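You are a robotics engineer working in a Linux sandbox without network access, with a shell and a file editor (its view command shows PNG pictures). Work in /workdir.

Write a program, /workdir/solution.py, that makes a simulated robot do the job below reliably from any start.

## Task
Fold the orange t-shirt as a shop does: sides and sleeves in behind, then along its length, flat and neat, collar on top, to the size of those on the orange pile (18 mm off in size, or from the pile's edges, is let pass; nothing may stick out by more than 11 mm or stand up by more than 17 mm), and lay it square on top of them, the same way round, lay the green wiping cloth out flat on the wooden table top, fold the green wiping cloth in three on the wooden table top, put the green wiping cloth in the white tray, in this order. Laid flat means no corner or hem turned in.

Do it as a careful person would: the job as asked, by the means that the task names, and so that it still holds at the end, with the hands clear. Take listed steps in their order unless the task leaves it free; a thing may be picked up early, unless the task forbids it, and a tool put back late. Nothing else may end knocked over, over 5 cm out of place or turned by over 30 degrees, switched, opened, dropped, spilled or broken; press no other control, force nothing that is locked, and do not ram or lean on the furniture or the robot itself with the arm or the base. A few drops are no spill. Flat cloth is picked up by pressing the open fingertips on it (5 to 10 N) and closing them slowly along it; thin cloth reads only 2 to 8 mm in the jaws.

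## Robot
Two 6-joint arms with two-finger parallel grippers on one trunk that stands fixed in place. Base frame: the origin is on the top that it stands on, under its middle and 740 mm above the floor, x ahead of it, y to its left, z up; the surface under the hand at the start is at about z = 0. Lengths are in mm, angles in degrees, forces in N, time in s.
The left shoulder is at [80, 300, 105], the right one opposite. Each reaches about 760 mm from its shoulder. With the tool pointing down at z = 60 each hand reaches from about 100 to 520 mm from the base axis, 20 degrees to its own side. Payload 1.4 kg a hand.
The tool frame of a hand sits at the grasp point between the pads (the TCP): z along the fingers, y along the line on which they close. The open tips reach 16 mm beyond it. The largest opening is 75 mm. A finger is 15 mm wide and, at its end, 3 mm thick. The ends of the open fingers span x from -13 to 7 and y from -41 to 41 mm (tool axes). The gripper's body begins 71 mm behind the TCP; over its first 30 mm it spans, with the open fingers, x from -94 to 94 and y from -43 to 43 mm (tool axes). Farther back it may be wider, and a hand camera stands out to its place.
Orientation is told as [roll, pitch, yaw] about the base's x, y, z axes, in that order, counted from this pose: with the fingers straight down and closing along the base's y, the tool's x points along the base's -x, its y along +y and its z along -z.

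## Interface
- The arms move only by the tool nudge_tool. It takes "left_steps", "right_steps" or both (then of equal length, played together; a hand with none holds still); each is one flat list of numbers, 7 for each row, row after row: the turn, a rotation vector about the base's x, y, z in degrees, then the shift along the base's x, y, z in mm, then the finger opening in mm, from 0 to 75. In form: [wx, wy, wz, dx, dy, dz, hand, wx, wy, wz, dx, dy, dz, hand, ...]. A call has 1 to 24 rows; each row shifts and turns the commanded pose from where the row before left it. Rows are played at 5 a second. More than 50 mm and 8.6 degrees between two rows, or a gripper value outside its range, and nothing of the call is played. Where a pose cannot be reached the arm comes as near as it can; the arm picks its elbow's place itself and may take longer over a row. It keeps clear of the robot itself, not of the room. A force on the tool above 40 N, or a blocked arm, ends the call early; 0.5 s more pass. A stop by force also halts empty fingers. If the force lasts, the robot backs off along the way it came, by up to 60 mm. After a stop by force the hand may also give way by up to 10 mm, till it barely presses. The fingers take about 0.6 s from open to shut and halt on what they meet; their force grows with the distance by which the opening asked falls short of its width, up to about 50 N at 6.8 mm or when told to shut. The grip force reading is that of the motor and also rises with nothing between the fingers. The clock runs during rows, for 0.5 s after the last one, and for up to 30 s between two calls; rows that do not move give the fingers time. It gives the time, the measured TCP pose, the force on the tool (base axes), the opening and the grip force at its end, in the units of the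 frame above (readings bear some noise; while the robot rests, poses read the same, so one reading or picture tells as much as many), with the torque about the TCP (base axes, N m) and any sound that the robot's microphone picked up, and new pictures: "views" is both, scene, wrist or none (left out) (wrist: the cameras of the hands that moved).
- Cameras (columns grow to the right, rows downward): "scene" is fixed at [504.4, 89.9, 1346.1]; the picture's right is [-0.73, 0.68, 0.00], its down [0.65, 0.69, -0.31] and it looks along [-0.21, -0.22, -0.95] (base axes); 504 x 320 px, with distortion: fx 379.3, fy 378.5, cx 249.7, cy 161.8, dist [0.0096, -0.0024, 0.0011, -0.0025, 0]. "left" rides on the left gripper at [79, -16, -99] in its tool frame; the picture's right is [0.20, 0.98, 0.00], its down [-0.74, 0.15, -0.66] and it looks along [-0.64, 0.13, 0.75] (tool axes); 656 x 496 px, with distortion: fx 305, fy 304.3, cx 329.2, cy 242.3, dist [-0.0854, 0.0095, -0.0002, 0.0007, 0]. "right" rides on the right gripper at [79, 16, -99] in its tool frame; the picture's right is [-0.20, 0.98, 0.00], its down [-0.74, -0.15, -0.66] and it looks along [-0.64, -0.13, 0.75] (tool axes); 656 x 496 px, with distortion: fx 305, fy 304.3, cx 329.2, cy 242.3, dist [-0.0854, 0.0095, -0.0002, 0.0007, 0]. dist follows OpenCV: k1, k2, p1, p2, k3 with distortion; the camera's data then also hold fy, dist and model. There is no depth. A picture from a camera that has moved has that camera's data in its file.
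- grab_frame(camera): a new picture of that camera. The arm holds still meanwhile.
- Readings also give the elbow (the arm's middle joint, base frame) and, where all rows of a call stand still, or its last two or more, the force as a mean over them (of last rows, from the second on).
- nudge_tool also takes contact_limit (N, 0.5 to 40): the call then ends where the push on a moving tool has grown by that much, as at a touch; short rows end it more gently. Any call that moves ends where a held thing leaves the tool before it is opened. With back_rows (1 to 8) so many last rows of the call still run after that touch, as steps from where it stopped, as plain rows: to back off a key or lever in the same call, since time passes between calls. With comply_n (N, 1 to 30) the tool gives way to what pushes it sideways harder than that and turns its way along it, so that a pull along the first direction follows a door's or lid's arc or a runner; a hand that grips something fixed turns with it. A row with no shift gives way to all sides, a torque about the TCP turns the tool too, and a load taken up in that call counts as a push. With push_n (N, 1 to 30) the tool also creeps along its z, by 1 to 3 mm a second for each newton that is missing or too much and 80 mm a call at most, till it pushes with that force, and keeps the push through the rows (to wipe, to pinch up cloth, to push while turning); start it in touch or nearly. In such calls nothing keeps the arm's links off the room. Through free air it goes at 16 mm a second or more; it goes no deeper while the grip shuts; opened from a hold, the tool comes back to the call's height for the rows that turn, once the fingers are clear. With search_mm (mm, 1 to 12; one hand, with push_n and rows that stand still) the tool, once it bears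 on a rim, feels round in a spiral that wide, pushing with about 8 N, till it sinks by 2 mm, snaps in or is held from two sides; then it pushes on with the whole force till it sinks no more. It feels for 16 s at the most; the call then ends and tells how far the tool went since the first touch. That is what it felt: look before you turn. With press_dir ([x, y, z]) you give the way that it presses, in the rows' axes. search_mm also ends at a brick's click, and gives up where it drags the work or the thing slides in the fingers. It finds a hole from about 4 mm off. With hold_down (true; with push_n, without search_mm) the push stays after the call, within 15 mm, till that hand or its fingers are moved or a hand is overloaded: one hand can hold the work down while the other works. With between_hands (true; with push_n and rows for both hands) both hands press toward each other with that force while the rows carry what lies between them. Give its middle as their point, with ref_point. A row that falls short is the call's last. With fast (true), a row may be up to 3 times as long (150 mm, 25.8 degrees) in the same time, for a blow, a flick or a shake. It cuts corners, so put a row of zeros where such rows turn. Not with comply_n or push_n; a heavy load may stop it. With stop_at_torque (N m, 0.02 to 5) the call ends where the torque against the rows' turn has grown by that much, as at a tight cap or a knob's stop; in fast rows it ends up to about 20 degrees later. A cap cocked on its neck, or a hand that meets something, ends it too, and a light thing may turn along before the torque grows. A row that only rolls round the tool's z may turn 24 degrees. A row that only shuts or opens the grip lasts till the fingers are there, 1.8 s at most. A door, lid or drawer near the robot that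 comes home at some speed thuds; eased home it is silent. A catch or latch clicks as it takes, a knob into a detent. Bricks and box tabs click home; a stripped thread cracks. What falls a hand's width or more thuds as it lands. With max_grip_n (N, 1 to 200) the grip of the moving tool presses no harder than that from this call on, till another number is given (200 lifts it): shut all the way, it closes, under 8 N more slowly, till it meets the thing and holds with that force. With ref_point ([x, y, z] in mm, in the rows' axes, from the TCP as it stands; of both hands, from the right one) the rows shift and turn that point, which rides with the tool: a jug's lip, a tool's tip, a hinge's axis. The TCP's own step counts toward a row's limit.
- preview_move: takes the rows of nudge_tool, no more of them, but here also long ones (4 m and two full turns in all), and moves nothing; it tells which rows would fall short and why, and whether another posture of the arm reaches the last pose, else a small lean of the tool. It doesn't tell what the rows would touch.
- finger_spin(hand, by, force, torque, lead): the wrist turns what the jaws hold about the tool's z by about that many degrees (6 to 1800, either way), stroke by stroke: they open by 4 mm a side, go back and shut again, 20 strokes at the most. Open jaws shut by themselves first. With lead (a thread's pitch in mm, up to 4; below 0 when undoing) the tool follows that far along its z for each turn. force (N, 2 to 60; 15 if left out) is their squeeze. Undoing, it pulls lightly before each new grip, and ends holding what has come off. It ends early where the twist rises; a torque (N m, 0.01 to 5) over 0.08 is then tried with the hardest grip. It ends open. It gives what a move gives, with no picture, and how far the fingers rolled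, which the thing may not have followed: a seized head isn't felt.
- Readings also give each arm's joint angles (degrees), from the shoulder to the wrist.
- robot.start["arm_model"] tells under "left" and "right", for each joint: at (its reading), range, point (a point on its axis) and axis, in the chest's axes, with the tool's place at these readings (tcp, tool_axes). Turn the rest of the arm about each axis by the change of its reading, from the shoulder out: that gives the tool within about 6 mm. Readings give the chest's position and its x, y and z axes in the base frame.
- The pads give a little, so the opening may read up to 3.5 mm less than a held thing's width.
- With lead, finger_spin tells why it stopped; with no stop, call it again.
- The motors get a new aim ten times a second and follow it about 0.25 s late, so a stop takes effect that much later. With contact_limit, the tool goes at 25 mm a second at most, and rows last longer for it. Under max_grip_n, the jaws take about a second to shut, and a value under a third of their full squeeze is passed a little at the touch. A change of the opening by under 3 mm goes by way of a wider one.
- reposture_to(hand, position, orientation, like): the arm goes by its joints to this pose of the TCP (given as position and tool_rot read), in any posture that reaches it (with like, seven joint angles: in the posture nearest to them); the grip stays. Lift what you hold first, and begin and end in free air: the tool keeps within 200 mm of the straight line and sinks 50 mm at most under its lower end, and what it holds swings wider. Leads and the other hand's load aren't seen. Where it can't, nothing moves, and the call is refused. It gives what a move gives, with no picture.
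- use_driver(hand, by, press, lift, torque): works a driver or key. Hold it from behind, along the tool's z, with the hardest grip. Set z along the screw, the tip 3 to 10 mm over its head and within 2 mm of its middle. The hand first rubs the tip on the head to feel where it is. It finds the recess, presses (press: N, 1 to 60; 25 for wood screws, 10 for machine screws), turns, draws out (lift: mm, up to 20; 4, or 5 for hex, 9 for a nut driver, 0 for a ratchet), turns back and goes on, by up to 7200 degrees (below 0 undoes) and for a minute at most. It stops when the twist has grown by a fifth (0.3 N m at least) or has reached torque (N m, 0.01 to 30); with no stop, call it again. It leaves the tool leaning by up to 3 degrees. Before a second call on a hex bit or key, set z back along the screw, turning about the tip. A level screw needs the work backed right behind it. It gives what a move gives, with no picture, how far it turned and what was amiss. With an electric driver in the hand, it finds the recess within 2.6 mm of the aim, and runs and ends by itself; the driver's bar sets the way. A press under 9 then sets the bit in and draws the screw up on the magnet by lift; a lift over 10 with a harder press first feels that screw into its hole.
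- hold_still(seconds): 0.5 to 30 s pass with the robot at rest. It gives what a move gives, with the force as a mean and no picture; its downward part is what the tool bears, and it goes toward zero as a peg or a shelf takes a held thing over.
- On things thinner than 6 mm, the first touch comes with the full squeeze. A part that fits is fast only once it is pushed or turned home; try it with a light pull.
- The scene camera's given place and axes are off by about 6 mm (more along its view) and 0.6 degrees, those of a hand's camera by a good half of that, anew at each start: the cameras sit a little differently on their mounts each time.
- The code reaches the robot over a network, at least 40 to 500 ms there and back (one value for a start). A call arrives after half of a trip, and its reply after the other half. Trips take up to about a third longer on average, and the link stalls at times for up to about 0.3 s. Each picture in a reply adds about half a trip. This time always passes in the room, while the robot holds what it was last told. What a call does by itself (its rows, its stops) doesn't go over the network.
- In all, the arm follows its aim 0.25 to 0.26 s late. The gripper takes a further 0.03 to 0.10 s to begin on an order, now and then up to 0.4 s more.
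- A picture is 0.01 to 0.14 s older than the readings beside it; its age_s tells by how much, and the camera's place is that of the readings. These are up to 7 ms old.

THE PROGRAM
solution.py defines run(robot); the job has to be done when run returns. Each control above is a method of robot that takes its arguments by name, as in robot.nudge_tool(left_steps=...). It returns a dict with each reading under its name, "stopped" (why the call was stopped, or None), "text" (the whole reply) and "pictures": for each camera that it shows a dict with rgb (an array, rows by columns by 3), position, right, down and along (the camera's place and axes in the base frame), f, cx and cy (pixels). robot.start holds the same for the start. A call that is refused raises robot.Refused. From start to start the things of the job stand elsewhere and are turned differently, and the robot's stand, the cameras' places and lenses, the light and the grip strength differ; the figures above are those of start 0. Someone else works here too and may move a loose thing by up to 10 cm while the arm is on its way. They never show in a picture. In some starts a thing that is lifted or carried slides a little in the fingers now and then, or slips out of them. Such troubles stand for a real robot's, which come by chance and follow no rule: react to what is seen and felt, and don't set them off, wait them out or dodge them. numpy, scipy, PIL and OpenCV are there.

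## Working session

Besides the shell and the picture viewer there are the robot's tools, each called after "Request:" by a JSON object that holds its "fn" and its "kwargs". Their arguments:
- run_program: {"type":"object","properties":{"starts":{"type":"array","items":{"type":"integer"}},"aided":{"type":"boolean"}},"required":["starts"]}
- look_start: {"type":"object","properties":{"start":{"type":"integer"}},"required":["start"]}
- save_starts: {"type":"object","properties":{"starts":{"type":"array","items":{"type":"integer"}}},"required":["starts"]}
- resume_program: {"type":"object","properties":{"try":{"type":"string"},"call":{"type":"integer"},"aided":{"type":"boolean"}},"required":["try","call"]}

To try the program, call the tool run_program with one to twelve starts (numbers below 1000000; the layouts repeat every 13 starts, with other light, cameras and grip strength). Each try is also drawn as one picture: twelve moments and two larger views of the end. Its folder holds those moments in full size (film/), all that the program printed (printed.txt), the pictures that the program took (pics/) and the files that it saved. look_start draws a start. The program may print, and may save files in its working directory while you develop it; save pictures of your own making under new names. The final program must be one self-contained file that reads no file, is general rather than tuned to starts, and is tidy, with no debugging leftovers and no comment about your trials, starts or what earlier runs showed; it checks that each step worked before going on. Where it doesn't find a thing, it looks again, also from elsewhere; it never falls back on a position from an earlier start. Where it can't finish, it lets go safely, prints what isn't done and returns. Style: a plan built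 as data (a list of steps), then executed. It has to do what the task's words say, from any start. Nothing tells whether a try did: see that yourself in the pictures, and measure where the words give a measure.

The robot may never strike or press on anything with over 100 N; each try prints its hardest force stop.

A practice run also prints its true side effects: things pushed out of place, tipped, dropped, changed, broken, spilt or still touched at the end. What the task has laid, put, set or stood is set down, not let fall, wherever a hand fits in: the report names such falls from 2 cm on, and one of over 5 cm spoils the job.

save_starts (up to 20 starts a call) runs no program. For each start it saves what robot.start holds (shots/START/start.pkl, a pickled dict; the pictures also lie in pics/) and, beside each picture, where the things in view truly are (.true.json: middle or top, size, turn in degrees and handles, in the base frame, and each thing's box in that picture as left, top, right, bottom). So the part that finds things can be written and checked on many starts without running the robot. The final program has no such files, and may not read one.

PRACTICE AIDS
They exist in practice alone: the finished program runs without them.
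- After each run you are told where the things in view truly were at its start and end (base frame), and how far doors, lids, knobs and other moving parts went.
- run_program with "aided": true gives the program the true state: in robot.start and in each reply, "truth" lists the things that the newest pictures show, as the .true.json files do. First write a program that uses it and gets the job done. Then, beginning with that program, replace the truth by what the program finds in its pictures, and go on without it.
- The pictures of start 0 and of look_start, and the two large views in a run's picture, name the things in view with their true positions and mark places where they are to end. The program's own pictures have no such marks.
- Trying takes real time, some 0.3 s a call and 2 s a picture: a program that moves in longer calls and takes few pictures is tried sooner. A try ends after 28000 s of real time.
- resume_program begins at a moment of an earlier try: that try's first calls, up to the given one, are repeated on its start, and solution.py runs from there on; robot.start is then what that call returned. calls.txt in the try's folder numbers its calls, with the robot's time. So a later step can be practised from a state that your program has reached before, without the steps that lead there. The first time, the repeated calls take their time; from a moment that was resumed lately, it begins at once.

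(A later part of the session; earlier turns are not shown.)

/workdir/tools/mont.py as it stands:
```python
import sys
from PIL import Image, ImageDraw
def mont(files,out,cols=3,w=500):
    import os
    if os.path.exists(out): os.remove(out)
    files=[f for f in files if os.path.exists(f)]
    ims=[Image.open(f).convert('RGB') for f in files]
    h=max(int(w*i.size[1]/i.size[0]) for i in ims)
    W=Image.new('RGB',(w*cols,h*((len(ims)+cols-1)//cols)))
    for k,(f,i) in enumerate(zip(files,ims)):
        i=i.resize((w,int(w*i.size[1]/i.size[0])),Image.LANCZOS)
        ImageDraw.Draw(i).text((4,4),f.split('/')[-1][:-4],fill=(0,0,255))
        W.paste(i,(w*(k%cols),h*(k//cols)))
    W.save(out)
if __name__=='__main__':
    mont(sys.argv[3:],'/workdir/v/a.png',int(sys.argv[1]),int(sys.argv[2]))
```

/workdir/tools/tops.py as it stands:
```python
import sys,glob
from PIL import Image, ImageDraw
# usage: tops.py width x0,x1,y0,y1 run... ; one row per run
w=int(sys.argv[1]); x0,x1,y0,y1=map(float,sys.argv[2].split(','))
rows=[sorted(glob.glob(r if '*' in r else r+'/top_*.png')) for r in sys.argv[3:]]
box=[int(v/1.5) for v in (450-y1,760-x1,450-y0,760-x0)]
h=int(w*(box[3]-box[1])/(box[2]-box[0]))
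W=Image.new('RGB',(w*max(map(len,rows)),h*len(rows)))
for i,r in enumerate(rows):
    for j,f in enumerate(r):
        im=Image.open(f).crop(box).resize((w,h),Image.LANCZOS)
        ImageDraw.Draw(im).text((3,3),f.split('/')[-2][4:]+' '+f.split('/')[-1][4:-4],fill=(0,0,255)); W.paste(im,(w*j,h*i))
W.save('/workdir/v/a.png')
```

```bash
cd /workdir; R=runs/016_start; python tools/tops.py 170 150,760,-450,400 ${R}1 ${R}2 ${R}3 ${R}5 ${R}7 ${R}10
```

```text
(no output)
```

View /workdir/v/a.png

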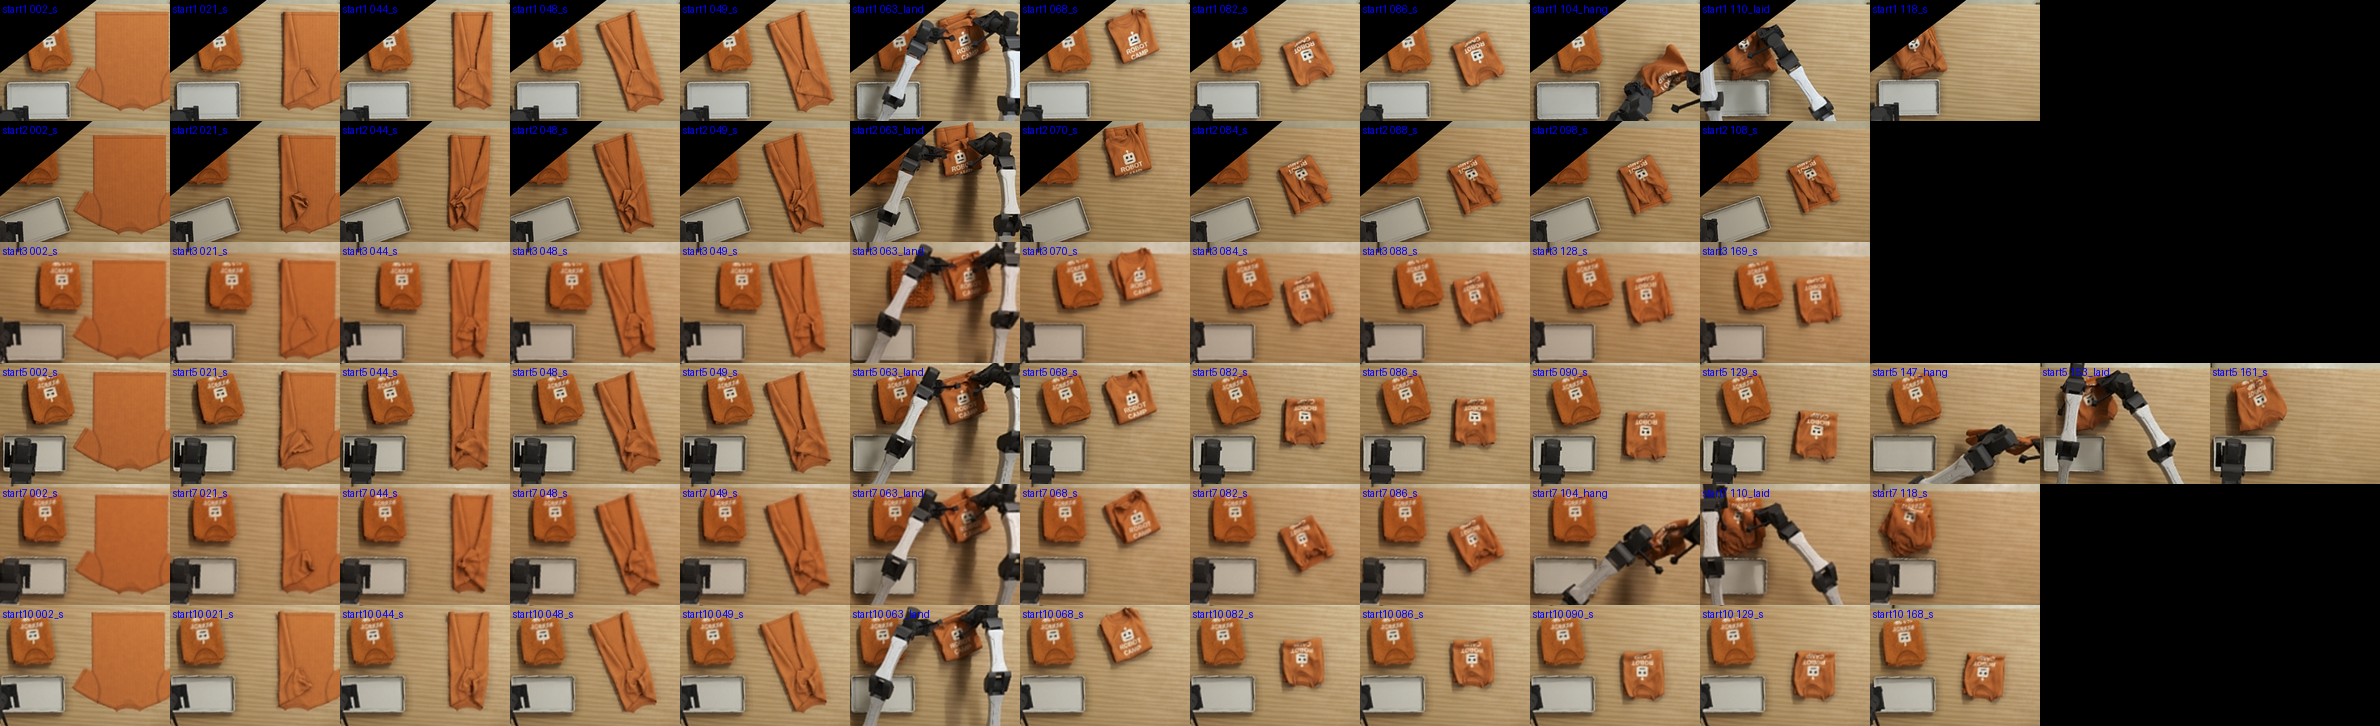

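```bash
cd /workdir; R=runs/016_start; ls ${R}1 | grep "^w_" | tail -12 | tr '\n' ' '; python tools/mont.py 5 400 $(for s in 1 5 7; do ls $R$s/w_*.png | tail -10; done)
```

```text
w_075_shut.png w_079_towed.png w_097_press.png w_098_press.png w_100_shut.png w_101_shut.png w_105_hang.png w_106_hang.png w_111_laid.png w_112_laid.png w_115_done.png w_116_done.png 
```

View /workdir/v/a.png

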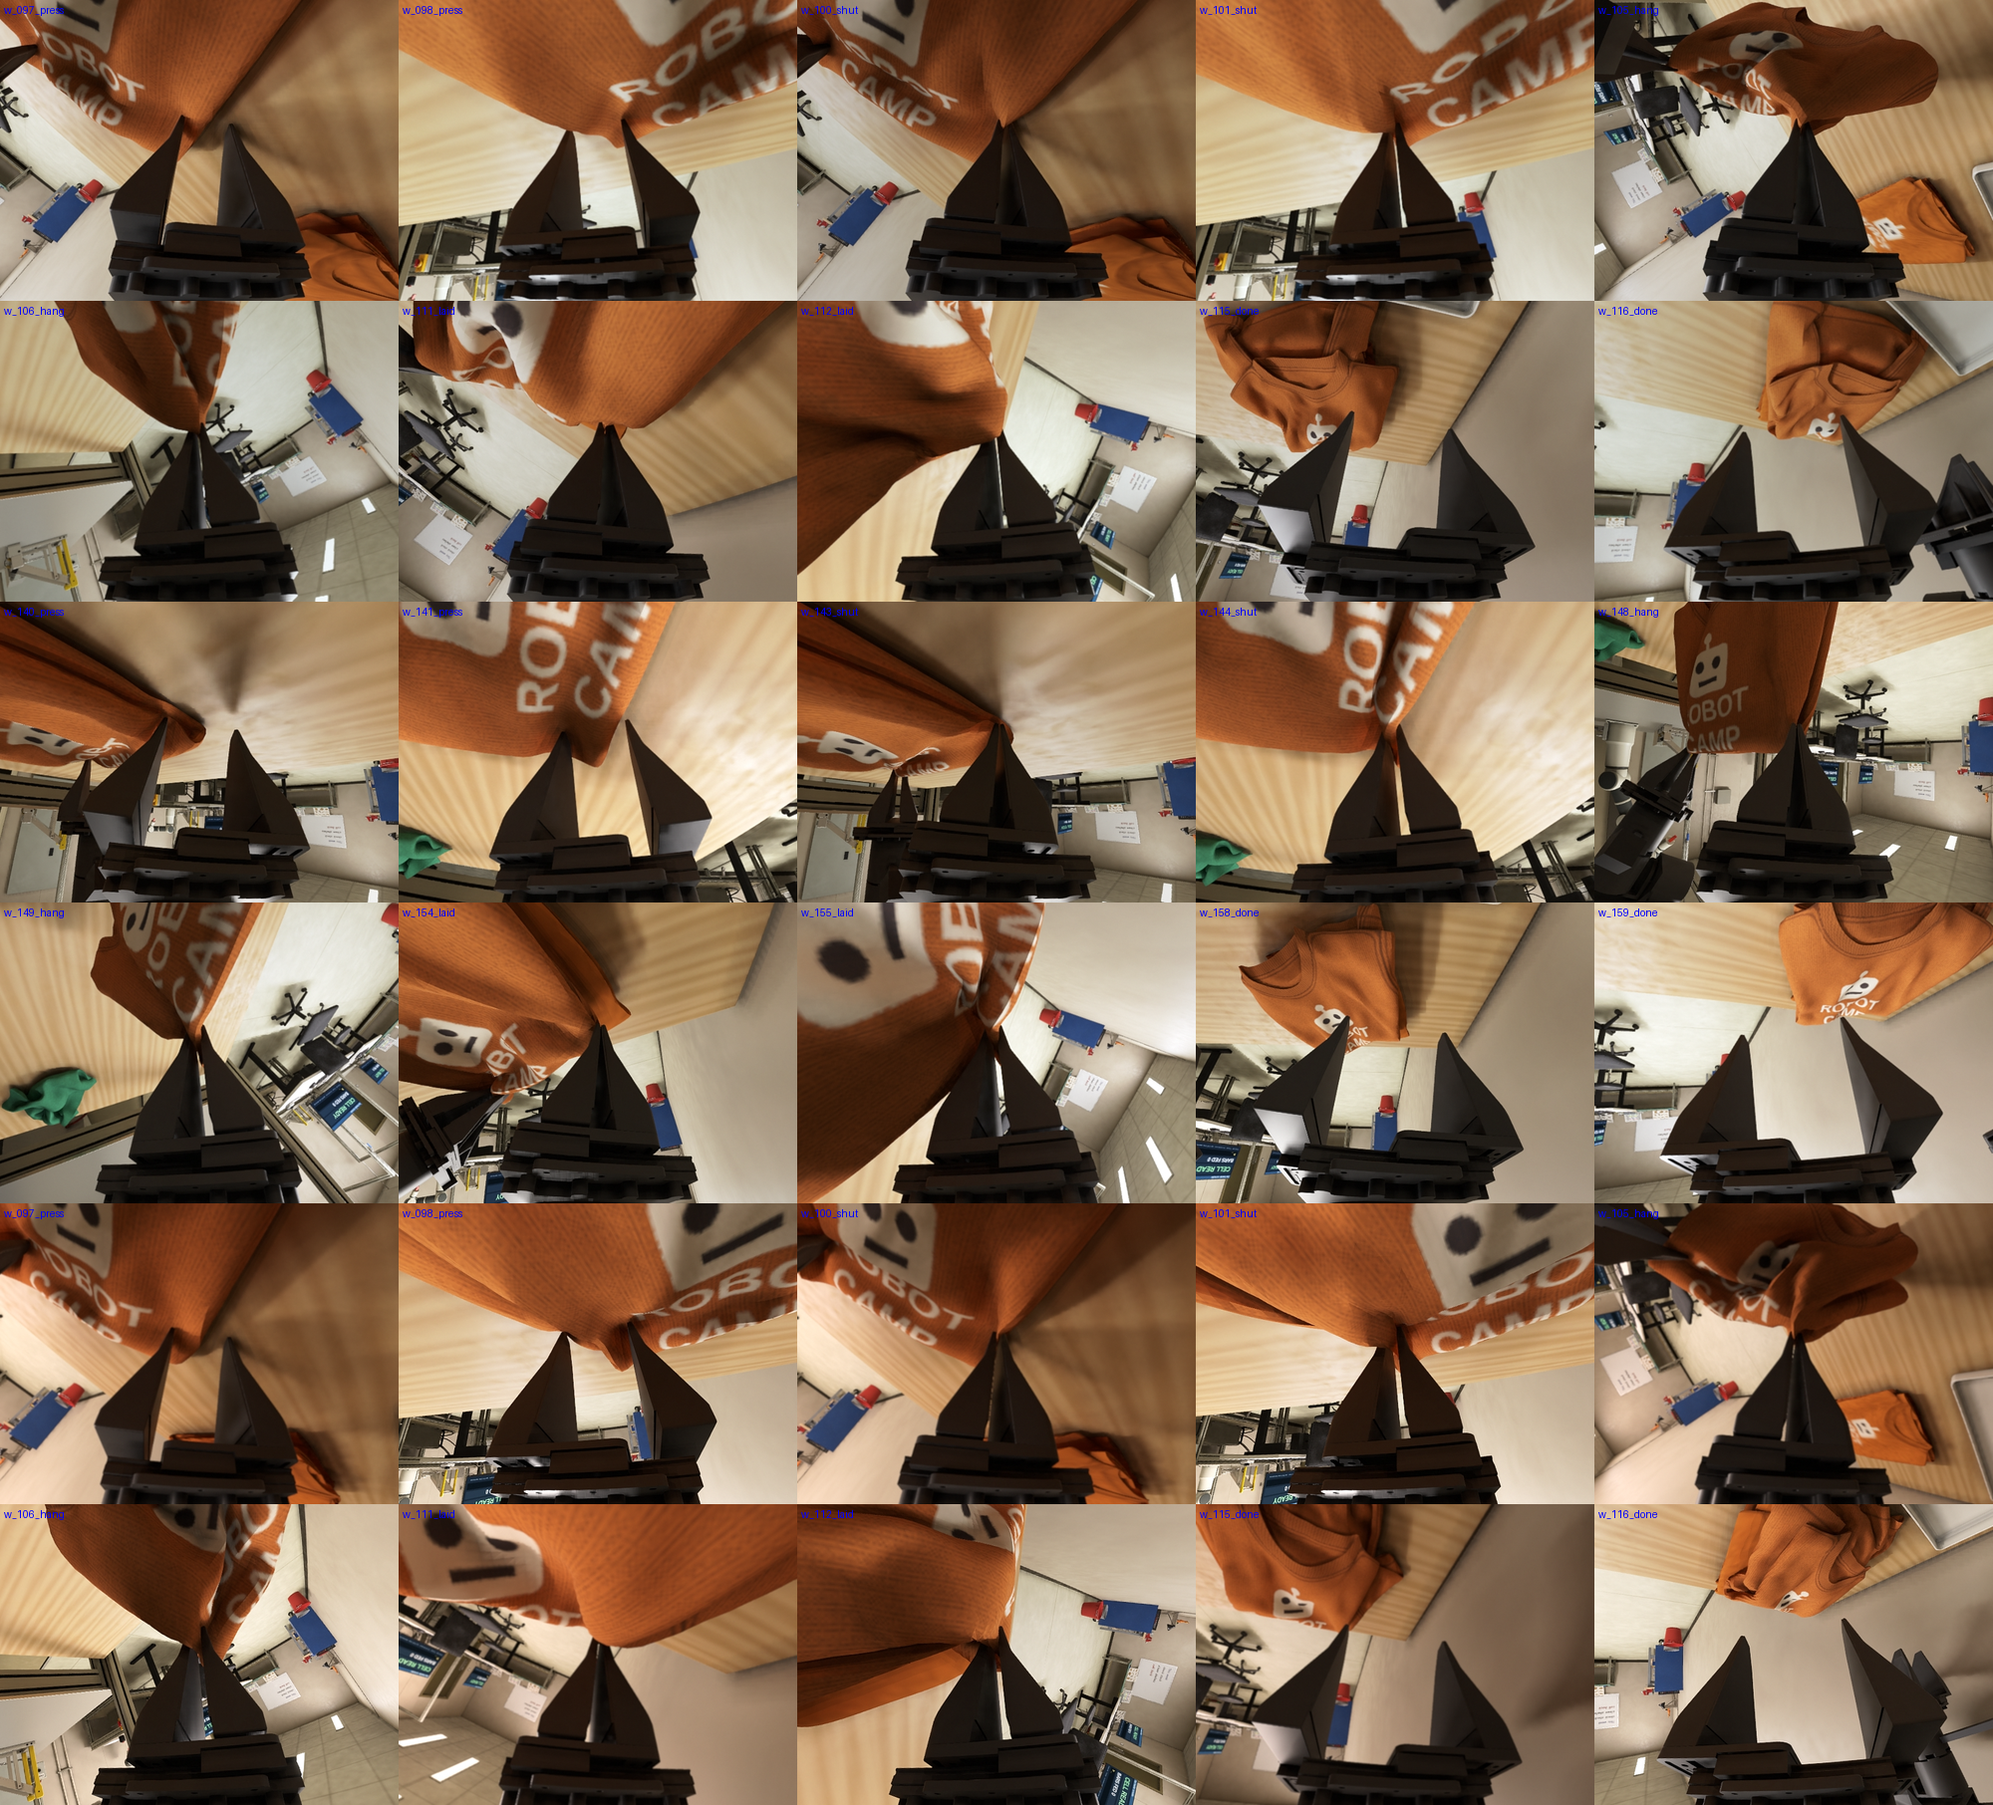

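View /workdir/runs/016_start1/film.png

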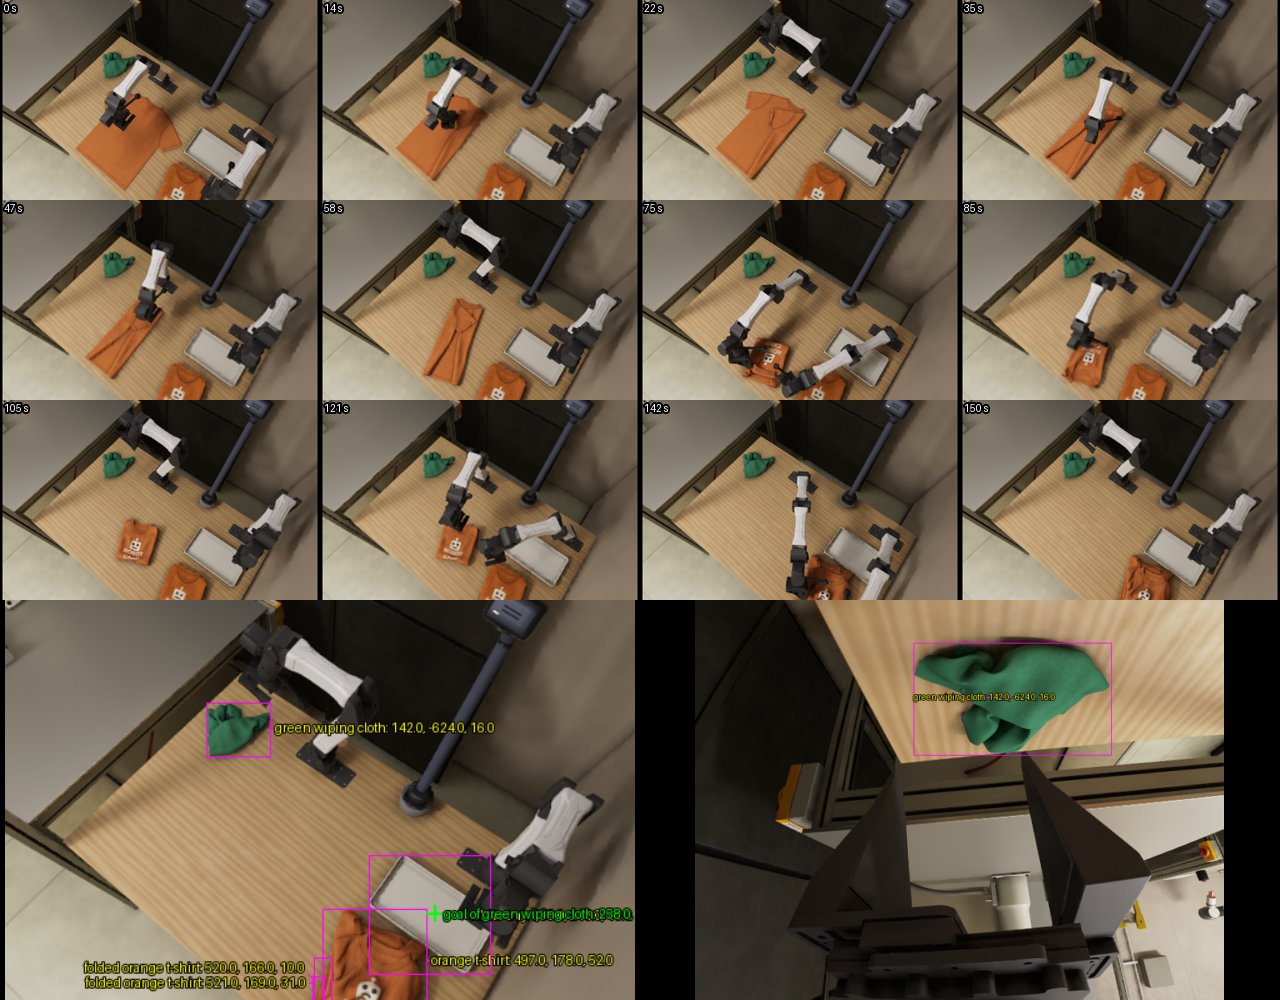

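```bash
cd /workdir; for s in 1 7 5; do echo == $s; awk '/STEP stack/{f=1} f' runs/016_start$s/log.txt | grep -v "^reg\|survey" | tail -16 | sed -e "s/{'name.*//" | cut -c1-250; done; ls old; grep -n "roll" old/src_013/*.py | head -20; grep -ln "roll" src/e[2-9].py src/x*.py
```

```text
== 1
TRUTH 86 114.2 {'centre': [465.0, -175.0, 13.0], 'top_z': 42.0, 'own_corners': [[394.0, -294.0, 6.0], [336.0, -124.0, 7.0], [454.0, -228.0, 6.0], [407.0, -143.0, 20.0]], 'lies_open': 0.26, 'neck': [362.0, -228.0, 8.0]}
packet [ 457.2 -187.7] 23.3 239 202
block [506.7 175.    7.9] [
 92 above    t=123.1 |l [496.9 -69.7  58.1] err[-1.8  0.3  2.2] rot[ 0.2  0.1 -0.5] F[-1.2  2.3 -0.4] w32.7 |r [ 566.9 -227.8   52.3] err[-3.3  0.5  2.6] rot[-0.3  0.3  0.6] F[-4.8 -0.2 -1.5] w36.9 
edge left [508.7 -60.8] [508.8 -61.1] head 35 lean None normal 113
edge right [ 585.2 -238.6] [ 597.3 -233.2] head -7 lean None normal -67
 96 press    t=125.5 |l [483.9 -74.8  19. ] err[ 20.4 -14.1  34.4] rot[-5.1 -4.8  0.2] F[ 2.4 -1.2  8.6] w32.9 |r [ 581.6 -230.2    7.6] err[12.3  4.1 20.1] rot[ 0.6 -3.3  0.1] F[2.3 0.1 4.9] w36.9 
 99 shut     t=128.0 |l [487.5 -83.3  15.2] err[ 18.1 -12.1  45.1] rot[-5.4 -4.9  0.2] F[-3.5  4.1  7.1] w3.5 |r [ 581.1 -217.9    7.5] err[12.9 -0.9 26.6] rot[ 0.8 -4.1 -0.1] F[-3.4 -1.6  5. ] w4.2 
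102 held     t=129.8 |l [494.2 -88.6  21.5] err[2.7 1.9 5.9] rot[-0.3 -0.4  0.2] F[-3.7  2.5  0.5] w3.2 |r [ 583.9 -214.4   16.5] err[-0.6 -2.6  1.7] rot[-0.1  0.1  0.1] F[-4.3 -0.6 -0.5] w3.9 
jaws {'left': array([97.5, 74.1]), 'right': array([110.7, -75.3])} hang 224
103 carry    t=133.0 |l [ 371.8 -141.7  294.1] err[  3.6   1.7 -15.5] rot[2.  1.2 0.3] F[-1.9  2.2 -3.1] w3.1 |r [ 464.6 -263.3  303.7] err[ 3.3  1.5 -5.9] rot[-0.1  1.2  0.3] F[-2.5 -0.3 -2.1] w3.8 
107 carry    t=136.8 |l [331.3 226.3 303.2] err[ 2.  -0.9 -4.7] rot[0.2 0.5 0.2] F[-0.3 -1.4 -0.2] w3.1 |r [363.4  80.8 311.4] err[-0.8 -2.3  0.8] rot[-0.6  0.1  0.1] F[ 0.8 -0.3  1.4] w3.8 
108 carry    t=140.8 |l [579.4 262.6  70.3] err[-6.1  0.   0.6] rot[-0.1  0.8  0.1] F[-3.2 -0.5 -0.9] w3.1 |r [615.2 119.8  77.5] err[-5.2  1.2  4.4] rot[-0.2  0.8  0.1] F[ 0.1 -0.7  0.8] w3.8 
109 carry    t=141.8 |l [589.4 262.6  66.8] err[-2.2  0.1 -2.9] rot[-0.1  0.7  0. ] F[-2.2  0.   0.2] w3.1 |r [622.2 119.5  76.7] err[-3.3  2.1  3.6] rot[0.1 0.3 0. ] F[-3.9 -2.   0.1] w3.8 
113 free     t=145.0 |l [586.9 296.9 123.4] err[ 0.2 -1.4 -1.2] rot[0.1 0.1 0.1] F[4.5 1.2 2.3] w21.9 |r [619.4  83.4 117.7] err[  1.5   1.2 -10.4] rot[ 0.   0.7 -0.4] F[-0.3  0.9  0.7] w21.9 
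TRUTH 118 150.2 {'centre': [497.0, 178.0, 52.0], 'top_z': 93.0, 'own_corners': [[392.0, 75.0, 21.0], [350.0, 223.0, 9.0], [417.0, 221.0, 58.0], [434.0, 165.0, 47.0]], 'lies_open': 0.3, 'neck': [420.0, 166.0, 57.0]}
== 7
TRUTH 86 112.9 {'centre': [465.0, -165.0, 13.0], 'top_z': 40.0, 'own_corners': [[407.0, -301.0, 6.0], [321.0, -151.0, 8.0], [507.0, -210.0, 11.0], [455.0, -144.0, 9.0]], 'lies_open': 0.26, 'neck': [383.0, -181.0, 20.0]}
packet [ 464.2 -182.2] 29.3 243 152
block [552.5 205.4  -2. ] [
 92 above    t=121.4 |l [482.6 -54.7  60.2] err[-3.6  0.3  4.7] rot[ 0.3  0.4 -0.5] F[-3.9  2.  -1.9] w39.2 |r [ 559.2 -212.5   54.1] err[-4.6 -0.8  4.4] rot[-0.7  0.9  0.6] F[-5.  -0.9 -0.4] w44.4 
edge left [492.4 -45.1] [486.9 -45.8] head 41 lean None normal 119
edge right [ 589.4 -218.3] [ 581.7 -223.7] head -1 lean None normal -61
 96 press    t=124.0 |l [485.8 -44.5  10.9] err[  8.1 -11.6  23.9] rot[-2.9 -2.7  0.2] F[ 1.7 -0.8  6.4] w38.8 |r [ 558.3 -210.2    4.4] err[11.1 -0.8 16.1] rot[ 0.3 -2.6 -0.2] F[-0.9  0.3  4.7] w44.4 
 99 shut     t=126.9 |l [495.8 -54.5   8.2] err[ 8.2 -9.6 35.4] rot[-3.9 -3.1 -0. ] F[-4.6  2.9  6.3] w3.0 |r [ 557.4 -195.2    4.7] err[13.  -6.4 22.7] rot[ 0.1 -3.8 -0.5] F[-2.7 -1.4  5.9] w6.1 
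102 held     t=128.8 |l [503.9 -61.8  18.1] err[-0.5  2.7  2.6] rot[-0.1  0.2  0.1] F[ 2.3 -1.7  0.5] w3.0 |r [ 559.  -194.    12.9] err[-0.5 -6.9 -1.5] rot[-1.   0.4 -0.5] F[-2.7 -1.9 -0.7] w6.0 
jaws {'left': array([86.4, 80.2]), 'right': array([ 82.3, -65.6])} hang 206
103 carry    t=131.9 |l [ 399.6 -123.7  279.3] err[  3.    1.1 -12.6] rot[1.4 1.3 0.3] F[-1.9  1.5 -2.6] w2.8 |r [ 455.3 -246.1  284.3] err[ 3.5  1.4 -7.6] rot[-0.3  1.3  0.3] F[-0.1  0.9 -1.6] w6.0 
107 carry    t=136.0 |l [412.3 282.  286.2] err[ 0.5  2.4 -4.8] rot[-0.   1.   0.4] F[-0.6 -0.6 -2.6] w2.8 |r [376.3 136.4 289.6] err[-0.4 -2.8 -4.2] rot[-0.9  0.8  0.5] F[-1.3 -3.3 -4.4] w6.1 
108 carry    t=140.0 |l [649.8 273.9  68. ] err[-2.7  2.8  7.1] rot[0.1 0.2 0.4] F[2.1 0.  0.8] w2.8 |r [615.  134.3  74.7] err[-2.4  3.6 11.4] rot[ 0.2 -0.1  0.3] F[0.9 1.7 0.5] w6.0 
109 carry    t=140.8 |l [653.1 270.7  63.9] err[-2.1  2.4  3. ] rot[0.1 0.2 0.3] F[-4.5  0.7 -1. ] w2.8 |r [617.7 130.5  71.3] err[-2.2  3.4  8. ] rot[0.1 0.  0.3] F[-0.4  0.8  0.4] w6.0 
113 free     t=143.9 |l [656.6 303.7 102.8] err[  0.1  -0.5 -13.1] rot[0.2 1.3 0.1] F[-1.8 -0.3 -1.1] w22.4 |r [606.3  96.6 101.4] err[ -0.1   2.9 -16.8] rot[-0.6  1.  -0.1] F[-1.4 -0.2 -1.8] w22.0 
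TRUTH 118 149.4 {'centre': [540.0, 218.0, 49.0], 'top_z': 98.0, 'own_corners': [[438.0, 171.0, 29.0], [391.0, 275.0, 5.0], [507.0, 344.0, 1.0], [523.0, 235.0, 57.0]], 'lies_open': 0.29, 'neck': [457.0, 237.0, 49.0]}
== 5
TRUTH 129 192.4 {'centre': [390.0, -184.0, 12.0], 'top_z': 37.0, 'own_corners': [[279.0, -262.0, 6.0], [298.0, -80.0, 6.0], [383.0, -209.0, 5.0], [341.0, -133.0, 13.0]], 'lies_open': 0.27, 'neck': [274.0, -173.0, 9.0]}
packet [ 393.7 -177.6] -4.8 240 209
block [559.4 163.7  18.2] [
135 above    t=202.2 |l [493.2 -97.7  52.4] err[ 1.9 -0.5  2.5] rot[-0.2 -0.1  0.8] F[ 2.8 -2.7  1.6] w50.0 |r [ 480.2 -260.4   49.9] err[-1.1  2.3  2.6] rot[ 0.1 -0.2  0.6] F[-5.   0.6 -0.8] w43.1 
edge left [ 518.  -107.1] [ 522.5 -107.5] head -55 lean None normal -5
edge right [ 505.4 -268. ] [ 507.2 -268.1] head -67 lean None normal -5
139 press    t=205.0 |l [493.1 -94.5  14.9] err[ 15.4 -21.1  36.8] rot[-5.1 -4.8 -0. ] F[-0.5  1.6  7.5] w50.0 |r [ 482.9 -266.1    7.2] err[ 6.8  5.1 15.4] rot[ 0.9 -2.1  0.1] F[0.  1.8 4.5] w43.1 
142 shut     t=208.1 |l [ 481.  -102.6   11.8] err[ 27.1 -19.6  40.7] rot[-5.5 -6.5  0.4] F[ 2.1 -3.   7.2] w0.8 |r [ 472.7 -270.5    7.4] err[17.6  9.8 18.3] rot[ 1.5 -3.9 -0.1] F[3.2 1.3 6.7] w6.5 
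145 held     t=210.2 |l [ 476.6 -103.3   19.8] err[3.5 2.4 4.2] rot[-0.2 -0.6  0.2] F[-2.2  0.5  0. ] w0.8 |r [ 466.7 -269.7   15.3] err[2.7 4.  2.6] rot[ 0.6 -0.5 -0.2] F[1.8 0.6 1.1] w6.4 
jaws {'left': array([92.5, 83.1]), 'right': array([ 90.7, -83.1])} hang 212
146 carry    t=213.3 |l [347.5 -94.  287.8] err[ 0.8  1.  -9.7] rot[ 1.   1.1 -0.1] F[-0.3  1.7 -3.1] w0.8 |r [ 334.4 -261.   291.1] err[-3.1  2.  -6.5] rot[0.1 1.9 0.3] F[ 0.1 -0.7 -1.5] w6.3 
150 carry    t=217.1 |l [366.4 187.5 295.2] err[ 6.  -4.1 -1.1] rot[-0.   0.2 -0.1] F[-1.6 -0.9 -2.1] w0.8 |r [425.4  42.2 293.2] err[ 5.7 -2.3 -5.5] rot[-0.9  0.5 -0.6] F[-1.  -0.8 -1.2] w6.3 
151 carry    t=221.1 |l [591.2 265.7  75.2] err[-3.4 -2.8  5.5] rot[-0.3 -0.   0.3] F[ 2.8 -1.4  0.5] w0.8 |r [648.6 123.6  84.7] err[-5.2  2.3  2.2] rot[-0.3  1.1  0.3] F[-4.8 -2.5 -1.2] w6.2 
152 carry    t=222.2 |l [594.7 268.9  73. ] err[-3.3 -2.4  3.3] rot[-0.2 -0.1  0.2] F[-5.5 -0.5 -1.5] w0.8 |r [656.2 121.1  80.4] err[-2.9  2.1 -2. ] rot[-0.2  0.9  0.2] F[0.2 0.1 0.1] w6.2 
156 free     t=225.8 |l [587.  305.4 126.9] err[ 0.3 -0.1  2.1] rot[ 0.  -0.1  0.5] F[-3.9  0.1 -2. ] w22.1 |r [649.2  88.2 139.6] err[3.5 2.6 2.1] rot[ 0.4 -0.5 -0.1] F[2.1 1.5 0.4] w22.2 
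TRUTH 161 231.1 {'centre': [538.0, 154.0, 51.0], 'top_z': 75.0, 'own_corners': [[457.0, 81.0, 44.0], [392.0, 220.0, 24.0], [445.0, 150.0, 47.0], [476.0, 153.0, 51.0]], 'lies_open': 0.3, 'neck': [445.0, 91.0, 42.0]}
src_012
src_013
src_014
old/src_013/a_kin.py:47:def tool_axes(heading, lean=0.0, roll=0.0):
old/src_013/a_kin.py:48:    """Fingers down, closing across `heading`; the tips lean toward it, and roll toward its left."""
old/src_013/a_kin.py:49:    return turn(UP, heading) @ turn([1, 0, 0], roll) @ turn([0, 1, 0], -lean) @ FINGERS_DOWN
old/src_013/a_kin.py:131:    def easy_lean(self, tip, heading, roll=0.0, least=0.0, most=90.0, margin=8.0):
old/src_013/a_kin.py:134:        margins = np.array([self.solve(tip, tool_axes(heading, lean, roll))[1] for lean in leans])
old/src_013/c_rig.py:119:    def pose(self, side, xy, z, heading=None, opening=None, lean=0.0, roll=0.0):
old/src_013/c_rig.py:123:        return Pose(tip, tool_axes(heading, arm.easy_lean(tip, heading, roll, lean), roll), opening)
old/src_013/e2.py:2:def pose(rig,side,xy,z,heading=None,opening=None,least=0,roll=0):
old/src_013/e2.py:5:    return Pose(tip,tool_axes(h,A.easy_lean(tip,h,roll,least),roll),opening)
old/src_013/e3.py:9:def arc(rig,P,ends,height,roll,n=10,z1=8):
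old/src_013/e3.py:17:            paths[s].append(rig.pose(s,a[:2]+(np.array(xy)-a[:2])*u,a[2]+z1+span*height*math.sin(math.pi*t),h0+wrap(h1-h0)*t,0,roll=roll*t))
old/src_013/e3.py:30:    first,height,roll,cuff={3:('s',.6,30,0),9:('h',.6,30,0),16:('s',.6,0,0),22:('s',.35,30,0),29:('s',.85,30,0),35:('s',.6,30,1)}[n]
old/src_013/e3.py:38:            arc(rig,P,{'right':(q,0)},height,roll*sg); release(rig,['right'])
old/src_013/e4.py:14:def fold(rig,s,P,edge,n0,line,depth=36,height=.55,roll=45,delta=0,F=6,off=6,tag=''):
old/src_013/e4.py:28:        path.append(rig.pose(s,a+(end-a)*e,z+10+abs(v)*height*math.sin(math.pi*t),h0+wrap(h1-h0)*e,0,roll=sg*roll*e))
old/src_013/e4.py:34:    at,depth,height,roll,delta={1:(.5,36,.55,45,0),2:(.5,28,.55,45,-12),4:(.75,36,.55,45,0),5:(.25,36,.55,45,-12),6:(.5,36,.35,45,-12),7:(.5,45,.55,60,-12),10:(.75,28,.4,30,-12),11:(.5,36,.7,60,-12)}[n]
old/src_013/e4.py:39:        fold(rig,'right',P,tip+(low-tip)*at,n0,Frame(F.place(0,sg*105),F.heading),depth,height,roll,delta,tag='LR'[sg<0])
old/src_013/e6.py:46:       6:(dict(at=.35),22,45,(-172,0),(0,-105),35),7:(dict(tilt=10),22,28,(0,0),(0,0),45),10:(dict(height=.33,back=45,crease=12),22,32,(-172,0),(0,-105),40),11:(dict(roll=10),18,60,(-172,0),(0,-105),30)}
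old/src_013/e8.py:65:       5:(dict(roll=58),'press',(25,42,12,70),28,(25,50,20)),6:(dict(roll=30),'pinch',(35,42,10,110),22,(15,45,20)),9:(dict(bite=22),'scoop',(15,36,14,70),28,(25,50,14)),
old/src_013/e9.py:4:       3:(dict(roll=35),dict(height=130),dict(bite=38),dict(bite=38)),
src/e2.py
src/e3.py
src/e4.py
src/e6.py
src/e8.py
src/e9.py
src/x1.py
src/x2.py
```

```bash
cd /workdir; sed -n 40,162p src/a_kin.py; cat src/e8.py | head -70
```

```text
    """Rotation vector in degrees that takes the axes a to the axes b."""
    return Rotation.from_matrix(b @ a.T).as_rotvec(degrees=True)


FINGERS_DOWN = np.diag([-1.0, 1.0, -1.0])


def tool_axes(heading, lean=0.0, roll=0.0):
    """Fingers down, closing across `heading`; the tips lean toward it, and roll toward its left."""
    return turn(UP, heading) @ turn([1, 0, 0], roll) @ turn([0, 1, 0], -lean) @ FINGERS_DOWN


# -------------------------------------------------------------- kinematics

TIP = np.array([-3.0, 0.0, 16.0])


class Arm:
    """Closed-form model of one arm. Poses are those of the point between the fingertips."""

    JOINTS = (0, 1, 3, 4, 5, 6)
    STIFFNESS = np.array([80.0, 80.0, 80.0, 10.0, 10.0, 10.0])

    def __init__(self, side, start):
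        model = start["arm_model"][side]
        points = np.array(model["point"]) + np.array(start["chest position"])
        axes = np.array(model["tool_axes"]).T
        self.mirror = np.diag([1.0, -1.0 if side == "left" else 1.0, 1.0])
        self.base = np.array([points[0][0], points[0][1], points[1][2]])
        self.offset = np.linalg.norm(points[1][:2] - points[0][:2])
        self.upper = np.linalg.norm(points[3] - points[1])
        self.fore = np.linalg.norm(points[4] - points[3])
        fore = points[4] - points[3]
        self.crook = model["at"][1] + model["at"][3] - math.degrees(math.atan2(np.hypot(*fore[:2]), fore[2]))
        wrist = points[6] + axes[:, 2] * ((points[5] - points[6]) @ axes[:, 2])
        self.link = np.linalg.norm(wrist - points[4])
        tcp = np.array(model["tcp"]) + np.array(start["chest position"])
        self.hand = axes.T @ (tcp - wrist) * [1, 0, 1] + TIP
        self.limits = np.array([model["range"][j] for j in self.JOINTS], float)

    def frames(self, q):
        """Points on the six joint axes, the axes, the tip and the tool's axes."""
        a1, a2, a3, a4, a5, a6 = np.radians(q)
        out = np.array([math.cos(a1), math.sin(a1), 0.0])
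        across = np.array([-math.sin(a1), math.cos(a1), 0.0])
        ray = lambda angle: math.sin(angle) * out + math.cos(angle) * UP
        shoulder = self.offset * out
        elbow = shoulder + self.upper * ray(a2)
        knuckle = elbow + self.fore * ray(a2 + a3 - math.radians(self.crook))
        wrist = knuckle + self.link * ray(a2 + a3 + a4)
        z = math.sin(a5) * ray(a2 + a3 + a4) + math.cos(a5) * across
        hinge = ray(a2 + a3 + a4 + math.pi / 2)
        x = math.cos(a6) * hinge + math.sin(a6) * np.cross(z, hinge)
        m = self.mirror
        tool = np.column_stack([m @ x, np.cross(m @ z, m @ x), m @ z])
        points = np.array([0 * UP, shoulder, elbow, knuckle, wrist, wrist]) @ m + self.base
        axes = np.array([UP, across, across, across, hinge, z]) @ m * m[1, 1]
        return points, axes, points[4] + tool @ self.hand, tool

    def solve(self, tip, tool):
        """Joint angles for a pose, and the margin (degrees, or mm of stretch) that the first five joints have left."""
        m = self.mirror
        wrist = m @ (tip - tool @ self.hand - self.base)
        x, z = m @ tool[:, 0], m @ tool[:, 2]
        a1 = math.atan2(wrist[1], wrist[0])
        out = np.array([math.cos(a1), math.sin(a1), 0.0])
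        across = np.array([-math.sin(a1), math.cos(a1), 0.0])
        pitch = math.atan2(z @ out, z[2]) % (2 * math.pi)
        a5 = math.acos(np.clip(z @ across, -1, 1))
        hinge = math.cos(pitch) * out - math.sin(pitch) * UP
        a6 = math.atan2(x @ np.cross(z, hinge), x @ hinge)
        r = wrist @ out - self.link * math.sin(pitch) - self.offset
        h = wrist[2] - self.link * math.cos(pitch)
        span = math.hypot(r, h)
        bend = math.acos(np.clip((span ** 2 - self.upper ** 2 - self.fore ** 2) / (2 * self.upper * self.fore), -1, 1))
        a2 = math.atan2(r, h) - math.atan2(self.fore * math.sin(bend), self.upper + self.fore * math.cos(bend))
        a3 = bend + math.radians(self.crook)
        q = np.degrees([a1, a2, a3, pitch - a2 - a3, a5, a6])
        room = np.minimum(q - self.limits[:, 0], self.limits[:, 1] - q)
        return q, min(room[:5].min(), self.upper + self.fore - span)

    def jacobian(self, q):
        points, axes, tip, _ = self.frames(q)
        return np.vstack([np.cross(axes, tip - points).T / 1000, axes.T])

    def pushing(self, tip, tool, force):
        """The pose to command so that the soft joints, held at the given pose, push with `force`."""
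        q, _ = self.solve(tip, tool)
        torque = self.jacobian(q)[:3].T @ force
        return self.frames(q + np.degrees(torque / self.STIFFNESS))[2:]

    def easy_lean(self, tip, heading, roll=0.0, least=0.0, most=90.0, margin=8.0):
        """The smallest lean from `least` on at which the pose is reached with a margin, else the best one."""
        leans = np.arange(least, most + 0.1, 2.0)
        margins = np.array([self.solve(tip, tool_axes(heading, lean, roll))[1] for lean in leans])
        return leans[np.argmax(np.minimum(margins, margin))]

    def eased(self, tip, tool, margin=6.0):
        """The tool's axes, tilted away from the shoulder no more than the arm needs to get there."""
        course, best, most = self.outward(tip - tool @ self.hand), tool, -math.inf
        for tilt in np.arange(0, 91, 1.5):
            tilted = turn(at_height(along(course - 90), 0), tilt) @ tool
            if tilt and (tip - tilted @ self.hand - self.base)[:2] @ along(course) < 60:
                break
            room = self.solve(tip, tilted)[1]
            if room >= margin:
                return tilted
            if room > most:
                best, most = tilted, room
        return best

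    def nearest(self, tip, tool, margin=2.5):
        """The pose itself if it is within reach, else one close to it that is."""
        tool = self.eased(tip, tool, margin)
        q, room = self.solve(tip, tool)
        low, high = self.limits[:, 0] + margin, self.limits[:, 1] - margin
        if room >= margin and low[5] <= q[5] <= high[5]:
            return tip, tool
        low[2] = self.crook + 11
        return self.frames(np.clip(q, low, high))[2:]

    def outward(self, point):
        return heading_of(np.asarray(point)[:2] - self.base[:2])
def shift_strip(rig,P,how):
    F,L,W=box_frame(P,0); by=np.array([205+L/2,-140])-F.origin; s='right'
    u=-12+(W/2)*by[0]/by[1]; e=F.place(u,W/2)
    if how=='press':
        xy=to_arm(s,F.place(u,W/2-22)); n=5
        ps=[rig.pose(s,xy+by*k/n,zc(rig,s,xy)+2,None,0) for k in range(n+1)]
        rig.travel({s:ps[0].shifted(45*UP)}); rig.move({s:[ps[0]]+[rig.pressing(s,q,3.5) for q in ps]+[ps[-1].shifted(45*UP)]},speed=120)
    else:
        s='left' if how=='scoop' else s
        B,D=clasp(rig,P,{s:(e,F.heading+90,F.heading)},*((40,40,10) if how=='scoop' else (0,30,22)),tag='shift')
        b=B[s]; rig.move({s:[b.shifted(5*UP),tilted(rig,s,b.tip[:2]+by,b.tip[2]+6,F.heading,0,40*(how=='scoop'))]},speed=120); show(rig,'shifted',[s]); let_go(rig,[s])
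def length_fold(rig,P,tilt,opening,bite,H,u0=34,spin=70,inward=35):
    F,L,W=box_frame(P,0); F=Frame(F.place(-L/2,0),F.heading); log('strip',F.origin,F.heading,L,W,profile(P,F))
    O=F.local(P.outline); SG={'left':1,'right':-1}; edge=lambda u,sg:(O[np.abs(O[:,0]-u)<8,1]*sg).max()
    hold=bite*.3 if tilt else bite*.5; end=L-4-u0
    land={s:F.place(end,sg*(edge(L-25,sg)-hold)) for s,sg in SG.items()}
    rig.travel({s:tilted(rig,s,to_arm(s,land[s]),50,F.heading+sg*spin,50,inward,F.heading) for s,sg in SG.items()}); show(rig,'preview')
    E={s:land[s]-sight(rig,s,P,'pre') for s in SG}
    B,D=clasp(rig,P,{s:(F.place(u0,sg*edge(u0+4,sg)),F.heading+90*sg,F.heading) for s,sg in SG.items()},tilt,opening,bite,tag='len')
    A={s:F.place(u0,sg*(edge(u0+4,sg)-hold))-D[s] for s,sg in SG.items()}
    def at(s,t):
        e=(1-math.cos(math.pi*t))/2; z=B[s].tip[2]+10+18*t+(H-20)*math.sin(math.pi*t)**.7
        return tilted(rig,s,A[s]+(E[s]-A[s])*e,z,F.heading+SG[s]*spin*min(1,2*t),0,tilt+(inward-tilt)*min(1,4*t),F.heading)
    rig.move({s:[B[s].shifted(8*UP)]+[at(s,k/14) for k in range(1,9)] for s in SG},speed=200); show(rig,'mid'); snap(rig,'mid')
    for s in SG: wrist(rig,s,'mid')
    rig.move({s:[at(s,k/14) for k in range(9,14)]+[at(s,.9999)] for s in SG},speed=170); show(rig,'land')
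    for s in SG: wrist(rig,s,'land')
    let_go(rig,SIDES)
def tow(rig,P,bite):
    F,L,W=box_frame(P,0); s='right'; O=F.local(P.outline); e=F.place(np.median(O[(np.abs(O[:,1])<40)&(O[:,0]<0),0]),0)
    B,D=clasp(rig,P,{s:(e,F.heading+180,F.heading-88)},0,bite+8,bite,tag='tow'); b=B[s]; R=185-bite/2
    nose=b.tip[:2]-bite/2*along(F.heading); pivot=nose+R*along(F.heading); goal=np.array([400,-250.]); a0=F.heading+180; a1=heading_of(goal-pivot)%360
    pts=[(pivot,a) for a in np.linspace(a0,a1,3)]+[(pivot+(goal-pivot)*t,a1) for t in np.linspace(0,1,6)[1:]]+[(goal,a) for a in np.linspace(a1,360,14)[1:]]
    rig.move({s:[tilted(rig,s,c+R*along(a),b.tip[2]+10,a-180-88,0) for c,a in pts]},speed=180); show(rig,'towed',[s]); wrist(rig,s,'towed')
    let_go(rig,[s])
def transfer(rig,P,tilt,opening,bite,u0=38,inward=30):
    F,L,W=box_frame(P,0); F=Frame(F.place(-L/2,0),F.heading); O=F.local(P.outline); SG={'left':1,'right':-1}; edge=lambda u,sg:(O[np.abs(O[:,0]-u)<8,1]*sg).max()
    T=max((t for t in rig.reply['truth'] if t['name'].startswith('folded')),key=lambda t:t['centre'][2]); G=Frame(T['centre'][:2],T['yaw']-90); log('pile',T)
    hold=bite*.3 if tilt else bite*.5
    B,D=clasp(rig,P,{s:(F.place(u0,sg*edge(u0+4,sg)),F.heading+90*sg,F.heading) for s,sg in SG.items()},tilt,opening,bite,tag='lift')
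    V={s:sg*(edge(u0+4,sg)-hold) for s,sg in SG.items()}; hang=L-u0
    def go(pts,**kw):
        rig.move({s:[tilted(rig,s,H.place(u,V[s])-(D[s] if H is F else 0),z,H.heading,0,w,H.heading) for H,u,z,w in pts] for s in SG},**kw); show(rig,'go')
    go([(F,u0,18,tilt),(F,u0+15,90,inward),(F,u0+70,170,inward),(F,u0+130,hang+15,inward),(F,u0+130,hang+85,inward)],speed=170); snap(rig,'hang')
    for s in SG: wrist(rig,s,'hang')
    top=41; far=L/2+5
    while rig.arms['right'].solve(*(lambda p:(p.tip,p.tool))(tilted(rig,'right',G.place(far,V['right']),top+hang+30,G.heading,0,inward,G.heading)))[1]<5: far-=10
    log('far',far); M=Frame((F.place(u0+130,0)+G.place(far-60,0))/2,(F.heading+G.heading)/2); near=-L/2+u0
    go([(M,0,hang+85,inward),(G,far,top+hang+35,inward)],speed=220); snap(rig,'over')
    go([(G,far-8,top+hang-5,inward),(G,far-22,top+hang-35,inward)]+[(G,near+(far-22-near)*(1-t)**(1 if far>L/2-20 else .7),top+16+(hang-51)*(1-t)**1.6,inward) for t in (.2,.4,.6,.8,1)],speed=150)
    for s in SG: wrist(rig,s,'laid')
    let_go(rig,SIDES); rig.travel({s:rig.pose(s,G.place(-150,SG[s]*150),130,None,70) for s in SG})
    for s in SG: wrist(rig,s,'done')
def shirt(rig,side,how,lf,bite,tr):
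    P=survey(rig,'start'); F,mis=shirt_frame(P)
    for sg in (1,-1):
        side_fold(rig,P,F,sg,**side); P=survey(rig,'fold',(3,9)[sg<0]); log(profile(P,F))
    shift_strip(rig,P,how); P=survey(rig,'slid',9); log('MARK',rig.robot.n)
    length_fold(rig,P,*lf); P=survey(rig,'half',13); F,L,W=box_frame(P,0); log('pack',F.origin,F.heading,L,W)
    tow(rig,P,bite); P=survey(rig,'towed',13); F,L,W=box_frame(P,0); log('pack',F.origin,F.heading,L,W)
    transfer(rig,P,*tr); survey(rig,'end',50)
def run(robot):
    rig=begin(robot); n=which(robot)
    V={1:(dict(),'press',(0,28,20,45),22,(25,50,14)),2:(dict(ropen=14),'pinch',(0,28,20,70),28,(0,38,30)),4:(dict(ropen=30),'scoop',(25,42,12,45),22,(40,55,12)),
       5:(dict(roll=58),'press',(25,42,12,70),28,(25,50,20)),6:(dict(roll=30),'pinch',(35,42,10,110),22,(15,45,20)),9:(dict(bite=22),'scoop',(15,36,14,70),28,(25,50,14)),
       10:(dict(rz=9),'press',(25,42,16,110),16,(35,55,18)),11:(dict(rz=20,ropen=24),'pinch',(0,28,20,150),35,(0,45,37))}
    shirt(rig,*V[n])
```

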